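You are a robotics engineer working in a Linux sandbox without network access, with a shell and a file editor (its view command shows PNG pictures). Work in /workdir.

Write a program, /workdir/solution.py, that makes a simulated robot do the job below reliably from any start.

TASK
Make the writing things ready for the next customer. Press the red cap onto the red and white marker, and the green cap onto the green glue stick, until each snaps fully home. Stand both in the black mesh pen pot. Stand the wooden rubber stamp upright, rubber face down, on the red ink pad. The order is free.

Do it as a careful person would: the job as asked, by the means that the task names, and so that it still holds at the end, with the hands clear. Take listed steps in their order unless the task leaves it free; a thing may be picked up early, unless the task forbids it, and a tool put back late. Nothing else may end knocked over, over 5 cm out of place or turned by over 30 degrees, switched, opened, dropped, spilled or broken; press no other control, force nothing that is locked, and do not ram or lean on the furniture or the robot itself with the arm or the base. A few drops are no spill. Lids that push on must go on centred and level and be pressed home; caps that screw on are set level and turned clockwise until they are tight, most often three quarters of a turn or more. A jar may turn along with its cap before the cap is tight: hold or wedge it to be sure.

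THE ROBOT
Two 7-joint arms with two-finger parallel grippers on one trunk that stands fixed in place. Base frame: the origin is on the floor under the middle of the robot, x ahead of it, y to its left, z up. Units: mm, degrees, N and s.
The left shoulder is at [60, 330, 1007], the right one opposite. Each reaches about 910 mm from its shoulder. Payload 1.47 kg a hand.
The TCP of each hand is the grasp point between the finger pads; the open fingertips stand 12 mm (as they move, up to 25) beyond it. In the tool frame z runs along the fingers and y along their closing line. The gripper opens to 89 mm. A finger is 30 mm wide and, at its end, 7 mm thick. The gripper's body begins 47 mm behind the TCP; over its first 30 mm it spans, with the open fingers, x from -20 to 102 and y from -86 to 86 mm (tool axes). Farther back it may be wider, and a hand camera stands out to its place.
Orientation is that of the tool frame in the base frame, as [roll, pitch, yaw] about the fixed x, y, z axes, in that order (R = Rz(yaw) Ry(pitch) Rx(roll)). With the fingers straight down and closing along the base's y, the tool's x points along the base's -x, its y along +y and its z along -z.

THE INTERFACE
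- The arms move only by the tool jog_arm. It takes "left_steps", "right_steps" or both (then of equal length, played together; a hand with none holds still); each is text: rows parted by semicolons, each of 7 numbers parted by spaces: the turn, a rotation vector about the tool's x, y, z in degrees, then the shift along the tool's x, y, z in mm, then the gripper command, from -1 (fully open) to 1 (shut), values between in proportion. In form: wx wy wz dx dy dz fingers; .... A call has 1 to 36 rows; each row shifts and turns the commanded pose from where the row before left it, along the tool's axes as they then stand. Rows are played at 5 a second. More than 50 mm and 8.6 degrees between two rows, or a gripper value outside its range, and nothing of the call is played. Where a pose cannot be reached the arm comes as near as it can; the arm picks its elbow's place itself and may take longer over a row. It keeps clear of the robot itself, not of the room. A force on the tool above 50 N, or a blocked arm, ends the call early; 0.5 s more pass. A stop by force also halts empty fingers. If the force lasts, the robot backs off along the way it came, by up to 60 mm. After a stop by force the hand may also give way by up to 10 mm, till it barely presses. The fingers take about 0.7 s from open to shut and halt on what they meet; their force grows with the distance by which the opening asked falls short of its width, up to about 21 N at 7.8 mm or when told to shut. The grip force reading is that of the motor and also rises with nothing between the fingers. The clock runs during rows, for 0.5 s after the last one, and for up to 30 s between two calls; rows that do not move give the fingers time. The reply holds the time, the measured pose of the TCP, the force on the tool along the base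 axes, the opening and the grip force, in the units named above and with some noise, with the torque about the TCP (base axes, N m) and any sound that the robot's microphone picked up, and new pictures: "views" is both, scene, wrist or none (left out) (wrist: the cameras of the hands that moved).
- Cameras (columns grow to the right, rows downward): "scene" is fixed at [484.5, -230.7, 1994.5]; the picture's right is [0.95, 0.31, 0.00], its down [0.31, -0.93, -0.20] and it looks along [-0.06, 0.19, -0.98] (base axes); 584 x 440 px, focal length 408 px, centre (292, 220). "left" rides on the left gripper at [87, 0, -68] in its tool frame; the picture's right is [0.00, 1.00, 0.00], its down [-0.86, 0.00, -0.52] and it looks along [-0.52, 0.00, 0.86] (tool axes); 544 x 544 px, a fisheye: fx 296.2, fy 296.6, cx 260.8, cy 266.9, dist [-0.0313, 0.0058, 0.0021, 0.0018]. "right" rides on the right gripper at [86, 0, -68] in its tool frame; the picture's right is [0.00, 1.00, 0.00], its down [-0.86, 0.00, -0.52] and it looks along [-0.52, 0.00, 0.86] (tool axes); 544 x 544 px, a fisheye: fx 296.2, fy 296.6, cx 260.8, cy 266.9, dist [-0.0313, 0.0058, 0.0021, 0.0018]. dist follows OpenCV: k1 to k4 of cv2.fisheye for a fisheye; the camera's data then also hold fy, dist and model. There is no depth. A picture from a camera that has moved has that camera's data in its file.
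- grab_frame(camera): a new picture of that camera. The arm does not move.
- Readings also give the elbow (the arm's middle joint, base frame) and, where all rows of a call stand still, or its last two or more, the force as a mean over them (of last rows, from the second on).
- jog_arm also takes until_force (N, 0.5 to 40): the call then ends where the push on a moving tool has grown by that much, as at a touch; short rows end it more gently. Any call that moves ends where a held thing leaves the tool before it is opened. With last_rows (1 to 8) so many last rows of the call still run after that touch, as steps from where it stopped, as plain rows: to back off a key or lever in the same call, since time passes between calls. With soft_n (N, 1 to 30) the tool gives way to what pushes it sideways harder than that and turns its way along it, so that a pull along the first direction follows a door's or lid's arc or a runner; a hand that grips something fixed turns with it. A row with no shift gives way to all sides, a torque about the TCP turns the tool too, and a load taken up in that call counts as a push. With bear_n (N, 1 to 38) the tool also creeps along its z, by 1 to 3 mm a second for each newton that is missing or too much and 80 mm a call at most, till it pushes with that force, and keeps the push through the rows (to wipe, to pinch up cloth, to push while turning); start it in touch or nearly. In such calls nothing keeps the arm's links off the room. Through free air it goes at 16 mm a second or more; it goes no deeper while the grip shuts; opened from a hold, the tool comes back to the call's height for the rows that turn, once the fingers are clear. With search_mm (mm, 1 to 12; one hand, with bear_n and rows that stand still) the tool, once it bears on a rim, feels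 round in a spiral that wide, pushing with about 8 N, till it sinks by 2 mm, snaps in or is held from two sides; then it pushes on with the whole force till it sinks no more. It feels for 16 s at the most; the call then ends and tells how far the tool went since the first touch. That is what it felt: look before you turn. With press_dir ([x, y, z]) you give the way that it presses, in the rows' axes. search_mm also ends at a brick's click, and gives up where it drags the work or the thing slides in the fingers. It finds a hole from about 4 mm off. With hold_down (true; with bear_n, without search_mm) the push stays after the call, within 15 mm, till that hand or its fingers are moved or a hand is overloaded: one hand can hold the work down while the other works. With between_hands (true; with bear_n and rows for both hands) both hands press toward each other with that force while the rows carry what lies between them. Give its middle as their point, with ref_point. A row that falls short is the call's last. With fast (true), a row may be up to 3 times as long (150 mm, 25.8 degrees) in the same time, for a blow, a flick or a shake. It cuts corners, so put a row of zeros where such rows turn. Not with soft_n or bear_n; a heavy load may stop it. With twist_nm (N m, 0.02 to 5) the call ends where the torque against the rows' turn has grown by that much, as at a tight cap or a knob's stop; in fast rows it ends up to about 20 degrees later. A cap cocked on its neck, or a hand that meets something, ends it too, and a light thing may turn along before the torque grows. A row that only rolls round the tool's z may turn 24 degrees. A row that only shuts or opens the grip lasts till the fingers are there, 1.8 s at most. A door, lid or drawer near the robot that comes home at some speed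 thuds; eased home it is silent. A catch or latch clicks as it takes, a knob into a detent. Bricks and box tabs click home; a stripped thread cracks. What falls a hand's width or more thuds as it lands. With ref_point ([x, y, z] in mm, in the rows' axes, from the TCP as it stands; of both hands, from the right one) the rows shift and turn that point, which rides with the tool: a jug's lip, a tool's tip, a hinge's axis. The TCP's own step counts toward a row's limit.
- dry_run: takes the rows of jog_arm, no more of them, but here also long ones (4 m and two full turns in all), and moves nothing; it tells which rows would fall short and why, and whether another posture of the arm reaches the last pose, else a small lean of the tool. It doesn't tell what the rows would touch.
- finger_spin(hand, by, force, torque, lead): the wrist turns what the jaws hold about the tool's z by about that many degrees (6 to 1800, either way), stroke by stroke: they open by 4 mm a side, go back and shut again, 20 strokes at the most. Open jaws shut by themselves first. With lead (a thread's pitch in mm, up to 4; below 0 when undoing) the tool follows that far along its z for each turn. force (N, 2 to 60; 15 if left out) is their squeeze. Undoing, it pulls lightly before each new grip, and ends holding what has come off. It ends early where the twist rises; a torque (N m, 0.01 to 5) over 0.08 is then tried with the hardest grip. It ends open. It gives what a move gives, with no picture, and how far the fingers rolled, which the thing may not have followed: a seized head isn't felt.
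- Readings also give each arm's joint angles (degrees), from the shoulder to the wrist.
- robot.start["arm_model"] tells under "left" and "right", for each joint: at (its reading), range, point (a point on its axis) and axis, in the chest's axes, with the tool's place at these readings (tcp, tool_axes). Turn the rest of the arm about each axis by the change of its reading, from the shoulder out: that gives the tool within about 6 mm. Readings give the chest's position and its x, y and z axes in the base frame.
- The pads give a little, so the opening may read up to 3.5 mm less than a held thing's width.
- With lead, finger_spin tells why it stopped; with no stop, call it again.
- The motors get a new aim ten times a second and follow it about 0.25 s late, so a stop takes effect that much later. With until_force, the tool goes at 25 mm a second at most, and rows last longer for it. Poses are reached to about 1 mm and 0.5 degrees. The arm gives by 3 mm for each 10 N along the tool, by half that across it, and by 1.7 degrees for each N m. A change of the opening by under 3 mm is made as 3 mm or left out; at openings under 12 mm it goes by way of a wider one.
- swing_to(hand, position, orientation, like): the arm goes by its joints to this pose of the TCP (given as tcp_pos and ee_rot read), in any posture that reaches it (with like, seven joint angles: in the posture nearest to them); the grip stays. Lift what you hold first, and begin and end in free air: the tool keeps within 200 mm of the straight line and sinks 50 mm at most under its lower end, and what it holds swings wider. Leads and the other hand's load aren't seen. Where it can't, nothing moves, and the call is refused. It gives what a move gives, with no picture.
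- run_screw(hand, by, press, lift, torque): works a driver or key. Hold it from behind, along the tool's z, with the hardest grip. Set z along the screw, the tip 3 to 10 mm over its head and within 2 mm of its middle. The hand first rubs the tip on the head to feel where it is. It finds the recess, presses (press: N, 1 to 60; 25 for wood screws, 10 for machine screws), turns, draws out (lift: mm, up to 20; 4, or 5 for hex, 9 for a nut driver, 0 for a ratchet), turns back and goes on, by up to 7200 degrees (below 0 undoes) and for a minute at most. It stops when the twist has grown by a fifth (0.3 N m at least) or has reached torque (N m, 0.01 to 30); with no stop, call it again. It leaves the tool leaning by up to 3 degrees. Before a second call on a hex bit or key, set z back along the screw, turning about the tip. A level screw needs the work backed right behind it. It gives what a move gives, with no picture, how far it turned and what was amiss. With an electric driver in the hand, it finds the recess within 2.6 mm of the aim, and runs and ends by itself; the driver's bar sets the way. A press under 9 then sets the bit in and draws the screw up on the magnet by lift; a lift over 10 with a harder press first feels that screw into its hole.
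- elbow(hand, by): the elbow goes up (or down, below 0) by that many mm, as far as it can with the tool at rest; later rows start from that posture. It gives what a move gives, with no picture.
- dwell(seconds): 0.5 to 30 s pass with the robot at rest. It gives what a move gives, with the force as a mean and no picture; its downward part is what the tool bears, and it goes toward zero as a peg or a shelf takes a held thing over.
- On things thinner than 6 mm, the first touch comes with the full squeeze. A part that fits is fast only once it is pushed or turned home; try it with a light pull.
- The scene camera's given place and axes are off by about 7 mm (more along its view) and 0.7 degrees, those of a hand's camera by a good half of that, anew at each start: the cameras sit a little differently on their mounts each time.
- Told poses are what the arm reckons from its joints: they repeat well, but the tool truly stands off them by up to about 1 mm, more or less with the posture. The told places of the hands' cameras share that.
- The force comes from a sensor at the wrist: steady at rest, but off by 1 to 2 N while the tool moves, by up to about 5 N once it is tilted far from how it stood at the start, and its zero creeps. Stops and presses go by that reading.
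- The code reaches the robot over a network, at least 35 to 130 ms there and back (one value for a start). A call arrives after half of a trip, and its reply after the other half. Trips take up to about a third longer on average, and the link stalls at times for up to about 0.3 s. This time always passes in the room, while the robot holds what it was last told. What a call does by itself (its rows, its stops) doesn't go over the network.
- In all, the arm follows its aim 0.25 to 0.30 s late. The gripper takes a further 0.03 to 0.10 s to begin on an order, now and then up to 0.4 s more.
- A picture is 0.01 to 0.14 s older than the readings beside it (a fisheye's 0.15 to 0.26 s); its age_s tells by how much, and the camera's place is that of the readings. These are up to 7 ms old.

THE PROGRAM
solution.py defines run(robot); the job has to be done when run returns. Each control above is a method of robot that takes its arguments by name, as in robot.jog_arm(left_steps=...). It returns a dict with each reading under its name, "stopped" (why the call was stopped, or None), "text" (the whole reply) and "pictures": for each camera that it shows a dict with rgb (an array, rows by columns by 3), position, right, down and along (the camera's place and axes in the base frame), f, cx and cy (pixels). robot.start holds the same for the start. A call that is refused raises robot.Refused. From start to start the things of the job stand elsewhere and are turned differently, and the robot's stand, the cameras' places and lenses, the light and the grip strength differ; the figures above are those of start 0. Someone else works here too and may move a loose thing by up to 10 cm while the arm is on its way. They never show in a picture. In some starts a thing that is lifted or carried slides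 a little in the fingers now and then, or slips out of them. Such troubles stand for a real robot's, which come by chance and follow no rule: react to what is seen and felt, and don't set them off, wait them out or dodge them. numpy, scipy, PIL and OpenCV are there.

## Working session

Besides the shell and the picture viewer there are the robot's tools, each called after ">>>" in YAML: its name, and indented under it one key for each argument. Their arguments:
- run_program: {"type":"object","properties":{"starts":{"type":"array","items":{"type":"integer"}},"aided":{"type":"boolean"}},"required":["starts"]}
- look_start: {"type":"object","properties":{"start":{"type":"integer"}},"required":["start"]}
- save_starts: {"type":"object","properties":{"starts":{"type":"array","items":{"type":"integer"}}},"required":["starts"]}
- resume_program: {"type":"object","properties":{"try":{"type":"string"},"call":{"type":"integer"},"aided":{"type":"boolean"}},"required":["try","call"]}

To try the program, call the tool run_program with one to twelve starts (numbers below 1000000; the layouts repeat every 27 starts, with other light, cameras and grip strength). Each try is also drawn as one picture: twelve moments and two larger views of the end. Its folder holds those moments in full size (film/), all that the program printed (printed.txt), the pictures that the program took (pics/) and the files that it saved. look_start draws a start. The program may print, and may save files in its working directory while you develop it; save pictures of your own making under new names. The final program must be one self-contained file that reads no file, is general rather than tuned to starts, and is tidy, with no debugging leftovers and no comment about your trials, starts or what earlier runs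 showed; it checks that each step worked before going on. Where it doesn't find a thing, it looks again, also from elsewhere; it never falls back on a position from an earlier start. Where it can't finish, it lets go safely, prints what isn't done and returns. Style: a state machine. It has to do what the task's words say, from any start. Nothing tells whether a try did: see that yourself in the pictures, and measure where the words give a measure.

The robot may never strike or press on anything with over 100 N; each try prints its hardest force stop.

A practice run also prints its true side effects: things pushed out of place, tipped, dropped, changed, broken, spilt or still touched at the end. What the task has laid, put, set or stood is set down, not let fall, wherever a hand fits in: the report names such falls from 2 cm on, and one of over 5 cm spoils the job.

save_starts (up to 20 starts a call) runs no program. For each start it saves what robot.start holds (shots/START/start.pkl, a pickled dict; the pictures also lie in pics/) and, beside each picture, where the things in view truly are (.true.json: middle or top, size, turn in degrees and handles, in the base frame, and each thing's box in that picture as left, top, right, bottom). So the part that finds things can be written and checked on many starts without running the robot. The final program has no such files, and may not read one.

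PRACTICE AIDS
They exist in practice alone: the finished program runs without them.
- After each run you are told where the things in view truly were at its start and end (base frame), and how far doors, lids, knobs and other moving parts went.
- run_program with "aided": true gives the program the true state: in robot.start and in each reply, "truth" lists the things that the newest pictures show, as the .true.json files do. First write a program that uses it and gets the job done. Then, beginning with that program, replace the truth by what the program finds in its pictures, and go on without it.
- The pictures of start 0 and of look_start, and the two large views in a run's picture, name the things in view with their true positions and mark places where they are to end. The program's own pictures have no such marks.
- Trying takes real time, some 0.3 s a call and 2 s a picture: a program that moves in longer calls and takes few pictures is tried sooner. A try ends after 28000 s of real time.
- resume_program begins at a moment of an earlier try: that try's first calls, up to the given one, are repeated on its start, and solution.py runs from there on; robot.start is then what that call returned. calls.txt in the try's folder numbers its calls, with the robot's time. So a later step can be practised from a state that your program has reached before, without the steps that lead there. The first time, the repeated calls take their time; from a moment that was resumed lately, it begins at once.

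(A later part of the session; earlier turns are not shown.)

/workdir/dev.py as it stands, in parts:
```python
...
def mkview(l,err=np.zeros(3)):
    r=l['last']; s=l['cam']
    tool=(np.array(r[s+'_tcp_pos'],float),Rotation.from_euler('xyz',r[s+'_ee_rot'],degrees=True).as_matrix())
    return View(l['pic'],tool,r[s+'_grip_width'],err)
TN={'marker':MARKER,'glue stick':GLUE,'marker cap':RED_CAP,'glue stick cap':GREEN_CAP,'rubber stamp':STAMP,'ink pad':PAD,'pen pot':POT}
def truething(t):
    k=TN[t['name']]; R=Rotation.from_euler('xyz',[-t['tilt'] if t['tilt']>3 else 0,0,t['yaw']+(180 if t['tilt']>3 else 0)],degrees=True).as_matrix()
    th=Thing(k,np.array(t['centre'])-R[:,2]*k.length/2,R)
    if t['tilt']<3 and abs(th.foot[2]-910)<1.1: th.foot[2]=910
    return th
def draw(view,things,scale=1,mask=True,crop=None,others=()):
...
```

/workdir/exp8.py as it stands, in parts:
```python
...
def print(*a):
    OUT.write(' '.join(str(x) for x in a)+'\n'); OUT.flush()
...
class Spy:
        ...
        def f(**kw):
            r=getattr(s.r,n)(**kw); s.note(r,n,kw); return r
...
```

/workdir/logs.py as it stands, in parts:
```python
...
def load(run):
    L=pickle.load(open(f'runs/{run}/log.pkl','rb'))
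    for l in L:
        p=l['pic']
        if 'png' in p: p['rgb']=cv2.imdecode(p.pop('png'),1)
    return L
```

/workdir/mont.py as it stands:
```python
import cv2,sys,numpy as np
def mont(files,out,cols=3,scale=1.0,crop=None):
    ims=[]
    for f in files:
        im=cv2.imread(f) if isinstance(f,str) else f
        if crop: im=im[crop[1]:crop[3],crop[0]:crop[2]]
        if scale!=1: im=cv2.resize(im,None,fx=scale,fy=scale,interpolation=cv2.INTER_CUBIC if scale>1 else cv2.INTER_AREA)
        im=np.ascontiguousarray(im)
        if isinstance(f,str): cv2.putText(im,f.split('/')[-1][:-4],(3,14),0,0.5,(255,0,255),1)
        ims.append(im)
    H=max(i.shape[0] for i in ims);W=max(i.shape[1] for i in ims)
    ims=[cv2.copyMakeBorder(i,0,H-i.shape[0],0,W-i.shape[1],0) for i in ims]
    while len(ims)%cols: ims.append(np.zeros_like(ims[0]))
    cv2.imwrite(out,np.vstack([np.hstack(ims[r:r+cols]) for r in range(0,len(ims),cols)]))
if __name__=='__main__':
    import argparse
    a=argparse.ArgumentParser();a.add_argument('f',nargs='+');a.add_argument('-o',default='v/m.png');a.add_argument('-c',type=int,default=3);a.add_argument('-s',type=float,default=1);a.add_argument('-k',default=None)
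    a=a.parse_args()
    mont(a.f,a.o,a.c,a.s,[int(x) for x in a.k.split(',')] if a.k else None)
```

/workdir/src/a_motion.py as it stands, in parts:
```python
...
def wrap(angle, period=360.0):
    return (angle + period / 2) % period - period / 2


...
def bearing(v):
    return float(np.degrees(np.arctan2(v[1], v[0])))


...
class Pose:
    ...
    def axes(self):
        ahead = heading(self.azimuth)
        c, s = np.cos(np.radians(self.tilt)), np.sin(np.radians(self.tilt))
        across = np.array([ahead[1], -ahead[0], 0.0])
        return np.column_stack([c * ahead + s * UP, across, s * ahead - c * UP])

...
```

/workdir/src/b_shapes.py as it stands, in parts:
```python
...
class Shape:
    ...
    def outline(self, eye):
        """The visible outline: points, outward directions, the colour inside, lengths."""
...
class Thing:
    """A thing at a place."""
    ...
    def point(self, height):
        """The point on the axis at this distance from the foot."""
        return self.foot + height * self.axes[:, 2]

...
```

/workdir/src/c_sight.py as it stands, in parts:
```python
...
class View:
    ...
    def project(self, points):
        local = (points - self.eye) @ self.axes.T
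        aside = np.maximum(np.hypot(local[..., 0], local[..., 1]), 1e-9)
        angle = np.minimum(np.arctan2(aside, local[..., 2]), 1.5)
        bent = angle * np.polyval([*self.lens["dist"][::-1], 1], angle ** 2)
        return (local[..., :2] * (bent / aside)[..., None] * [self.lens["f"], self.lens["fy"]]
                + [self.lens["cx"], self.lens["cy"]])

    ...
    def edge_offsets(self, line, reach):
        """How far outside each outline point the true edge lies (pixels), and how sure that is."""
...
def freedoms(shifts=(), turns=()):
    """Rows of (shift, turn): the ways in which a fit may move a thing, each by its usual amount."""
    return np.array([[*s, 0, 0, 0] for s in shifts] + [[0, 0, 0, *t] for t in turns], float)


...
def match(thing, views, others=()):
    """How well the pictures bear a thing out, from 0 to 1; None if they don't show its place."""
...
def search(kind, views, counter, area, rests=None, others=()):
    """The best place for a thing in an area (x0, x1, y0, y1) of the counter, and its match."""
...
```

View /workdir/v/m.png

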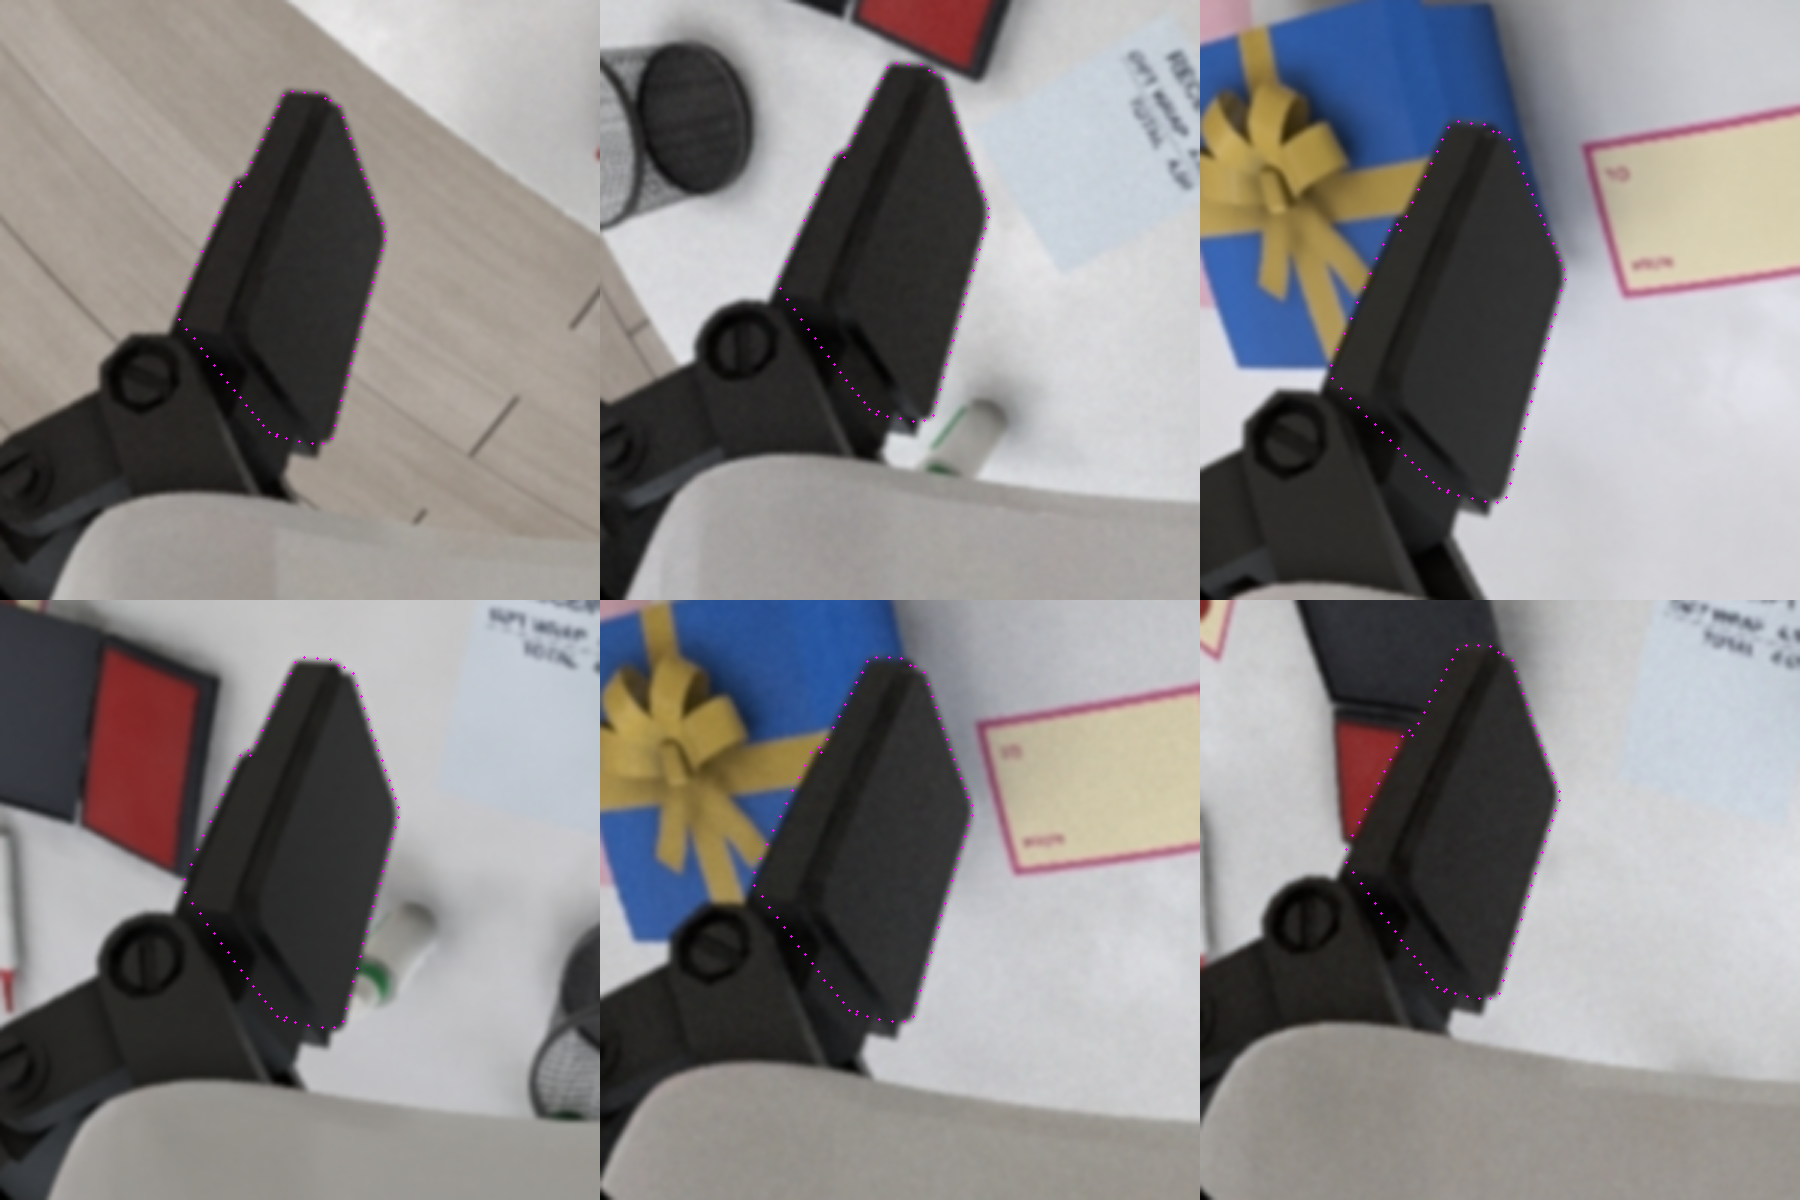

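```bash
cd /workdir && cat >> dev.py <<'E'
def fingercal(ls):
    out=[]
    for l in ls:
        v=mkview(l); t=Thing(FINGERS,*v.tool); ways=freedoms(5*v.tool[1].T)
        for reach in (40,5): t=fit(t,[v],ways,reach=reach,masked=False)
        ln=v.outline(t); off,sure=v.edge_offsets(ln,2); q=np.mean(sure*(abs(off)<1))
        out.append((q,(v.tool[0]-t.foot)@v.tool[1]))
    return out
def calrun(L):
    return {s:max(fingercal([l for l in L if l['cam']==s and l['tag']=='survey']),key=lambda c:c[0])[1] for s in ('left','right')}
E
cat > t.py <<'E'
from dev import *
import time,sys
for s in map(int,sys.argv[1:]):
    L=logs.load(f'012_start{s}')
    for side in ('left','right'): print(s,side,[(round(q,2),e) for q,e in fingercal([l for l in L if l['cam']==side and l['tag']=='survey'])])
    E=calrun(L); V=[mkview(l,E[l['cam']]) for l in L[1:7]]
    T={}
    for l in L[:7]: T.update(l['truth'])
    for n,k in list(TN.items())+[('cm',CAPPED_MARKER),('cg',CAPPED_GLUE)]:
        t0=time.time(); sc,t=search(k,V,910,(230,1020,-620,480)); dt=time.time()-t0
        if n in T:
            tr=truething(T[n]); ax=2 if k is MARKER else 0
            print(f'  {n:15s} {sc:.2f}',None if t is None else (t.anchor-tr.anchor,round(t.lean),round(wrap(bearing(t.axes[:,ax])-bearing(tr.axes[:,ax]),180 if k is STAMP else 360),1) if k in(MARKER,STAMP,PAD) else ''),f'{dt:.1f}s')
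        else: print(f'  {n:15s} {sc:.2f}',None if t is None else (t.anchor,round(t.lean)),f'{dt:.1f}s')
E
export OMP_NUM_THREADS=1 OPENBLAS_NUM_THREADS=1; (python3 t.py 0 2 3 4 5 7 > v/a.txt 2>&1 &); python3 t.py 8 9 10 11 14 15 > v/b.txt 2>&1; sleep 5; cat v/a.txt v/b.txt
```

```text
0 left [(np.float64(0.36), array([-4.09, -1.87,  4.31])), (np.float64(0.65), array([-3.88, -1.94,  4.51])), (np.float64(0.38), array([-3.95, -1.89,  4.32]))]
0 right [(np.float64(0.43), array([-0.83, -0.08, -1.69])), (np.float64(0.62), array([-1.01, -0.43, -1.56])), (np.float64(0.18), array([-8.22,  5.1 ,  7.17]))]
  marker          0.73 (array([-3.81,  0.75,  0.  ]), 90, -0.7) 7.4s
  glue stick      0.41 (array([  32.51, -188.41,  -58.  ]), 90, '') 3.2s
  marker cap      0.99 (array([-2.39, -0.17,  0.  ]), 0, '') 3.1s
  glue stick cap  0.99 (array([-1.44,  0.4 ,  0.  ]), 0, '') 1.5s
  rubber stamp    0.63 (array([-1.72,  1.29,  0.  ]), 0, -6.2) 8.8s
  ink pad         0.77 (array([-1.14,  1.16,  0.  ]), 0, 0.4) 5.1s
  pen pot         0.86 (array([-2.37,  1.11,  0.  ]), 0, '') 0.4s
  cm              0.46 (array([924.  , 389.93, 919.  ]), 90) 6.5s
  cg              0.53 (array([ 427.96, -252.82,  922.5 ]), 90) 2.8s
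2 left [(np.float64(0.41), array([4.35, 1.66, 1.15])), (np.float64(0.58), array([4.01, 1.64, 0.86])), (np.float64(0.38), array([4.24, 1.84, 0.94]))]
2 right [(np.float64(0.36), array([ 0.74,  0.3 , -1.61])), (np.float64(0.67), array([ 0.67,  0.74, -1.37])), (np.float64(0.22), array([ 0.71,  0.54, -1.4 ]))]
  marker          0.69 (array([-0.58,  1.86,  0.  ]), 90, -0.6) 4.8s
  glue stick      0.43 (array([ 256.08, -389.73,  -58.  ]), 90, '') 2.5s
  marker cap      1.00 (array([0.79, 1.11, 0.  ]), 0, '') 2.1s
  glue stick cap  1.00 (array([0.08, 0.05, 0.  ]), 0, '') 1.2s
  rubber stamp    0.65 (array([-5.11,  0.21,  0.  ]), 0, -2.5) 4.1s
  ink pad         0.72 (array([-1.63, -0.55,  0.  ]), 0, -0.3) 3.9s
  pen pot         0.78 (array([-0.89, -0.65,  0.  ]), 0, '') 0.5s
  cm              0.50 (array([767.62, 316.97, 919.  ]), 90) 4.3s
  cg              0.48 (array([445.32, -24.41, 922.5 ]), 90) 2.1s
3 left [(np.float64(0.35), array([-0.79,  0.6 , 12.2 ])), (np.float64(0.55), array([-1.25,  0.8 , 11.85])), (np.float64(0.39), array([-0.83,  0.87, 11.56]))]
3 right [(np.float64(0.39), array([-2.22, -1.69,  0.5 ])), (np.float64(0.68), array([-2.11, -1.57,  0.67])), (np.float64(0.35), array([-2.18, -1.62,  0.22]))]
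  marker          0.65 (array([-3.11, -2.97,  0.  ]), 90, 0.5) 6.0s
  glue stick      0.42 (array([-106.29,  -81.03,  -58.  ]), 90, '') 3.1s
  marker cap      0.99 (array([-1.09, -2.29,  0.  ]), 0, '') 2.7s
  glue stick cap  0.94 (array([ 0.24, -0.03,  0.  ]), 0, '') 1.5s
  rubber stamp    0.64 (array([-0.25, -0.52,  0.  ]), 0, -4.0) 8.1s
  ink pad         0.77 (array([-0.8 , -0.84,  0.  ]), 0, -0.5) 4.6s
  pen pot         0.73 (array([-0.01,  1.34,  0.  ]), 0, '') 0.5s
  cm              0.46 (array([416.32, 262.54, 919.  ]), 90) 5.8s
  cg              0.49 (array([ 428.73, -205.8 ,  922.5 ]), 90) 2.9s
4 left [(np.float64(0.41), array([-1.44,  2.05,  1.11])), (np.float64(0.65), array([-1.37,  1.79,  1.56])), (np.float64(0.38), array([-1.1 ,  2.05,  0.75]))]
4 right [(np.float64(0.32), array([-0.56,  4.86, -3.32])), (np.float64(0.59), array([-0.55,  5.08, -2.96])), (np.float64(0.2), array([-6.11,  8.5 ,  4.24]))]
  marker          0.77 (array([-0.83,  0.08,  0.  ]), 90, -0.3) 6.2s
  glue stick      0.44 (array([ -7.81,  -1.63, -58.  ]), 90, '') 3.7s
  marker cap      1.00 (array([ 1.43, -0.05,  0.  ]), 0, '') 2.7s
  glue stick cap  0.98 (array([0.8 , 1.22, 0.  ]), 0, '') 1.8s
  rubber stamp    0.77 (array([-0.09,  1.86,  0.  ]), 0, -5.3) 8.2s
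  ink pad         0.69 (array([0.83, 0.62, 0.  ]), 0, -0.5) 4.5s
  pen pot         0.75 (array([2.58, 0.43, 0.  ]), 0, '') 0.5s
  cm              0.50 (array([418.21, 264.67, 919.  ]), 90) 6.3s
  cg              0.55 (array([ 429.46, -203.38,  922.5 ]), 90) 3.2s
5 left [(np.float64(0.28), array([-0.25, -2.23,  6.44])), (np.float64(0.57), array([-0.25, -1.88,  6.56])), (np.float64(0.37), array([ 0.15, -1.99,  5.69]))]
5 right [(np.float64(0.35), array([-1.7 ,  3.67,  0.3 ])), (np.float64(0.56), array([-1.37,  3.87,  0.08])), (np.float64(0.4), array([-2.17,  3.58,  0.52]))]
  marker          0.74 (array([-4.04, -0.89,  0.  ]), 90, -1.3) 6.9s
  glue stick      0.47 (array([-54.72,  63.66, -58.  ]), 90, '') 4.0s
  marker cap      1.00 (array([-0.97, -0.31,  0.  ]), 0, '') 2.9s
  glue stick cap  0.98 (array([-3.71, -0.9 ,  0.  ]), 0, '') 1.9s
  rubber stamp    0.73 (array([-4.45, -0.68,  0.  ]), 0, -4.1) 7.5s
  ink pad         0.71 (array([-3.6 , -1.25,  0.  ]), 0, 0.0) 5.4s
  pen pot         0.75 (array([-3.69, -1.46,  0.  ]), 0, '') 0.5s
  cm              0.49 (array([414.79, 313.95, 919.  ]), 90) 6.6s
  cg              0.44 (array([ 425.86, -154.05,  922.5 ]), 90) 3.6s
7 left [(np.float64(0.35), array([-0.49, -0.74,  2.73])), (np.float64(0.69), array([-0.74, -0.67,  2.66])), (np.float64(0.37), array([-0.41, -0.25,  2.31]))]
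7 right [(np.float64(0.26), array([3.21, 2.36, 1.18])), (np.float64(0.59), array([2.91, 2.34, 1.19])), (np.float64(0.33), array([3.22, 2.16, 0.85]))]
  marker          0.68 (array([-0.43,  0.42,  0.  ]), 90, -0.6) 4.6s
  glue stick      0.52 (array([ 0.56, -0.21,  0.  ]), 0, '') 2.5s
  marker cap      1.00 (array([ 0.88, -0.78,  0.  ]), 0, '') 2.0s
  glue stick cap  1.00 (array([0.61, 0.64, 0.  ]), 0, '') 1.2s
  rubber stamp    0.75 (array([-0.53,  0.8 ,  0.  ]), 0, 0.1) 4.9s
  ink pad         0.63 (array([0.13, 0.25, 0.  ]), 0, -0.4) 3.4s
  pen pot         0.78 (array([-0.45,  1.38,  0.  ]), 0, '') 0.5s
  cm              0.52 (array([767.28, 316.19, 919.  ]), 90) 4.2s
  cg              0.43 (array([444.92, -25.74, 922.5 ]), 90) 2.0s
8 left [(np.float64(0.35), array([ 5.38,  4.35, -3.41])), (np.float64(0.64), array([ 5.19,  4.3 , -3.22])), (np.float64(0.22), array([-2.83, -1.8 ,  6.68]))]
8 right [(np.float64(0.42), array([-3.31,  2.23, -1.73])), (np.float64(0.66), array([-2.84,  2.77, -1.62])), (np.float64(0.22), array([-9.65,  7.2 ,  7.43]))]
  marker          0.66 (array([-3.89, -0.23,  0.  ]), 90, 0.4) 6.6s
  glue stick      0.41 (array([-126.66, -108.63,  -58.  ]), 90, '') 3.2s
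  marker cap      0.98 (array([-2.21, -0.41,  0.  ]), 0, '') 2.9s
  glue stick cap  0.93 (array([-1.58,  0.04,  0.  ]), 0, '') 1.6s
  rubber stamp    0.59 (array([-0.61, -1.01,  0.  ]), 0, 0.3) 7.9s
  ink pad         0.67 (array([-1.74, -0.03,  0.  ]), 0, -0.3) 4.7s
  pen pot         0.77 (array([-0.47,  1.12,  0.  ]), 0, '') 0.5s
  cm              0.47 (array([416.68, 304.65, 919.  ]), 90) 6.2s
  cg              0.45 (array([ 427.91, -147.17,  922.5 ]), 90) 2.9s
9 left [(np.float64(0.37), array([ 0.14, -1.35,  3.01])), (np.float64(0.59), array([-0.52, -1.45,  3.02])), (np.float64(0.38), array([ 0.5 , -1.24,  3.06]))]
9 right [(np.float64(0.5), array([ 2.98,  1.05, -9.51])), (np.float64(0.73), array([ 2.55,  1.29, -8.5 ])), (np.float64(0.2), array([-1.6 ,  3.75, -3.39]))]
  marker          0.67 (array([-2.33,  1.47,  0.  ]), 90, -0.6) 4.8s
  glue stick      0.46 (array([-92.99,  88.62, -58.  ]), 90, '') 2.0s
  marker cap      1.00 (array([-0.77,  0.92,  0.  ]), 0, '') 2.0s
  glue stick cap  1.00 (array([-0.05, -0.71,  0.  ]), 0, '') 1.0s
  rubber stamp    0.56 (array([-3.45,  0.29,  0.  ]), 0, -9.7) 2.8s
  ink pad         0.68 (array([-1.53, -1.26,  0.  ]), 0, -0.4) 3.1s
  pen pot         0.80 (array([-1.66, -2.04,  0.  ]), 0, '') 0.4s
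  cm              0.43 (array([688.96, -88.6 , 919.  ]), 90) 4.0s
  cg              0.43 (array([444.44, -95.32, 922.5 ]), 90) 1.7s
10 left [(np.float64(0.34), array([ 6.1 , -0.44, -4.44])), (np.float64(0.55), array([ 5.41, -0.84, -3.98])), (np.float64(0.2), array([-1.89, -5.63,  5.36]))]
10 right [(np.float64(0.45), array([-5.67, -0.88, -1.67])), (np.float64(0.64), array([-5.95, -0.69, -1.45])), (np.float64(0.21), array([-12.86,   3.69,   7.45]))]
  marker          0.69 (array([-1.  ,  1.71,  0.  ]), 90, -0.4) 5.8s
  glue stick      0.48 (array([  50.58, -280.04,  -58.  ]), 90, '') 2.8s
  marker cap      1.00 (array([0.75, 1.95, 0.  ]), 0, '') 2.6s
  glue stick cap  0.98 (array([1.3 , 0.64, 0.  ]), 0, '') 1.4s
  rubber stamp    0.62 (array([1.97, 2.31, 0.  ]), 0, 0.9) 8.2s
  ink pad         0.70 (array([2.22, 1.75, 0.  ]), 0, -0.7) 4.1s
  pen pot         0.71 (array([0.35, 1.42, 0.  ]), 0, '') 0.4s
  cm              0.53 (array([470.45, 266.36, 919.  ]), 90) 5.5s
  cg              0.47 (array([ 481.57, -200.91,  922.5 ]), 90) 2.5s
11 left [(np.float64(0.43), array([ 0.31,  0.39, -4.7 ])), (np.float64(0.71), array([ 0.01,  0.61, -4.29])), (np.float64(0.24), array([-4.43, -2.74,  1.9 ]))]
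11 right [(np.float64(0.32), array([ 2.09,  1.07, -1.59])), (np.float64(0.67), array([ 2.01,  0.96, -1.85])), (np.float64(0.36), array([ 1.2 ,  1.57, -1.2 ]))]
  marker          0.74 (array([-0.26, -0.51,  0.  ]), 90, 0.1) 7.5s
  glue stick      0.48 (array([1.39, 0.08, 0.  ]), 0, '') 3.5s
  marker cap      1.00 (array([ 1.06, -1.28,  0.  ]), 0, '') 3.1s
  glue stick cap  0.99 (array([ 2.31, -0.05,  0.  ]), 0, '') 1.8s
  rubber stamp    0.74 (array([0.83, 1.42, 0.  ]), 0, -0.2) 10.4s
  ink pad         0.73 (array([1.79, 0.51, 0.  ]), 0, 0.7) 5.6s
  pen pot         0.74 (array([ 2.52, -0.5 ,  0.  ]), 0, '') 0.4s
  cm              0.48 (array([927.42, 391.02, 919.  ]), 90) 6.8s
  cg              0.54 (array([ 431.4 , -253.94,  922.5 ]), 90) 3.2s
14 left [(np.float64(0.41), array([-0.46,  0.46, -4.93])), (np.float64(0.59), array([-0.83,  0.67, -5.18])), (np.float64(0.22), array([-6.21, -3.06,  2.17]))]
14 right [(np.float64(0.4), array([ 3.44, -2.14, -4.04])), (np.float64(0.68), array([ 3.4 , -2.44, -4.27])), (np.float64(0.19), array([-5.34,  3.4 ,  5.97]))]
  marker          0.72 (array([-1.33,  1.2 ,  0.  ]), 90, 0.6) 7.6s
  glue stick      0.50 (array([-145.91,  124.66,  -58.  ]), 90, '') 3.8s
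  marker cap      0.97 (array([0.73, 1.23, 0.  ]), 0, '') 3.3s
  glue stick cap  0.97 (array([-0.45,  0.86,  0.  ]), 0, '') 1.8s
  rubber stamp    0.66 (array([-1.64,  0.79,  0.  ]), 0, 0.3) 9.8s
  ink pad         0.74 (array([0.19, 0.31, 0.  ]), 0, -0.8) 5.8s
  pen pot         0.78 (array([1.78, 2.36, 0.  ]), 0, '') 0.5s
  cm              0.46 (array([367.18, 258.27, 919.  ]), 90) 7.1s
  cg              0.52 (array([ 378.35, -202.18,  922.5 ]), 90) 3.4s
15 left [(np.float64(0.36), array([-5.86, -2.9 ,  5.85])), (np.float64(0.66), array([-5.65, -2.94,  6.4 ])), (np.float64(0.39), array([-5.35, -2.81,  6.06]))]
15 right [(np.float64(0.42), array([ 1.33, -2.72,  0.09])), (np.float64(0.6), array([ 1.12, -2.44, -0.1 ])), (np.float64(0.39), array([ 1.13, -2.59,  0.06]))]
  marker          0.76 (array([-1.57, -0.62,  0.  ]), 90, -0.8) 8.1s
  glue stick      0.45 (array([ -2.7 ,   2.76, -58.  ]), 90, '') 3.6s
  marker cap      0.99 (array([ 0.29, -1.2 ,  0.  ]), 0, '') 3.3s
  glue stick cap  1.00 (array([-0.21, -1.08,  0.  ]), 0, '') 1.7s
  rubber stamp    0.67 (array([-0.17, -1.83,  0.  ]), 0, -0.8) 9.2s
  ink pad         0.73 (array([ 0.17, -0.83,  0.  ]), 0, 0.1) 5.8s
  pen pot         0.80 (array([-0.92, -1.41,  0.  ]), 0, '') 0.5s
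  cm              0.49 (array([927.65, 388.84, 919.  ]), 90) 7.4s
  cg              0.58 (array([ 429.22, -254.2 ,  922.5 ]), 90) 3.0s
```

```bash
cd /workdir && cat > t.py <<'E'
from dev import *
ims=[]
def show(s,tag,name,k=0,half=40,ways=ON_COUNTER):
    L=LL[s]; E=EE[s]; l=[l for l in L if l['tag']==tag][k]; v=mkview(l,E[l['cam']]); t=truething(l['truth'][name]); f=fit(t,[v],ways,reach=4)
    print(s,tag,name,f.anchor-t.anchor,match(f,[v]))
    c=v.project((f.anchor+f.point(f.kind.length/2))/2)
    ims.append(draw(v,[f],200/half,False,(c,half)))
LL={s:logs.load(f'012_start{s}') for s in (3,8,10,14)}; EE={s:calrun(L) for s,L in LL.items()}
show(3,'hover rubber stamp','glue stick',0,60); show(8,'over glue stick','glue stick'); show(10,'over glue stick','glue stick'); show(3,'survey','glue stick',1,20); show(10,'survey','glue stick',4,20)
show(3,'hover marker','rubber stamp',0,70); show(14,'hover rubber stamp','rubber stamp',0,60); show(10,'at rubber stamp','rubber stamp',0,80); show(8,'survey','rubber stamp',4,25); show(10,'survey','rubber stamp',5,30)
show(14,'stood marker','marker',0,70); show(8,'hover marker','marker',0,90); show(10,'survey','marker',1,40); show(8,'over marker','marker',0,40); show(10,'survey','ink pad',5,80)
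mont(ims,'v/m.png',5)
E
python3 t.py
```

```text
3 hover rubber stamp glue stick [-0.6  -0.45  0.  ] 0.6338936040958865
8 over glue stick glue stick [-0.44  0.2   0.  ] 0.3117460266634912
10 over glue stick glue stick [-0.41 -0.57  0.  ] 0.5085346094669052
3 survey glue stick [-0.58 -3.11  0.  ] 0.31797208570780755
10 survey glue stick [ 0.14 -0.27  0.  ] 0.32667374773678026
3 hover marker rubber stamp [-2.67  1.67  0.  ] 0.48839693129894873
14 hover rubber stamp rubber stamp [ 0.27 -0.84  0.  ] 0.5221837614385895
10 at rubber stamp rubber stamp [-0.77  0.53  0.  ] 0.4963240910880136
8 survey rubber stamp [ 1.69 -1.48  0.  ] 0.5833590372005037
10 survey rubber stamp [1.66 1.57 0.  ] 0.680997983663978
14 stood marker marker [-1.56 -0.47  0.  ] 0.674069144628003
8 hover marker marker [-2.83  0.21  0.  ] 0.8919942895486332
10 survey marker [-1.45  1.78  0.  ] 0.7991381332478745
8 over marker marker [-2.16  0.62  0.  ] 0.7880697557352493
10 survey ink pad [2.96 2.55 0.  ] 0.6232129358146719
```

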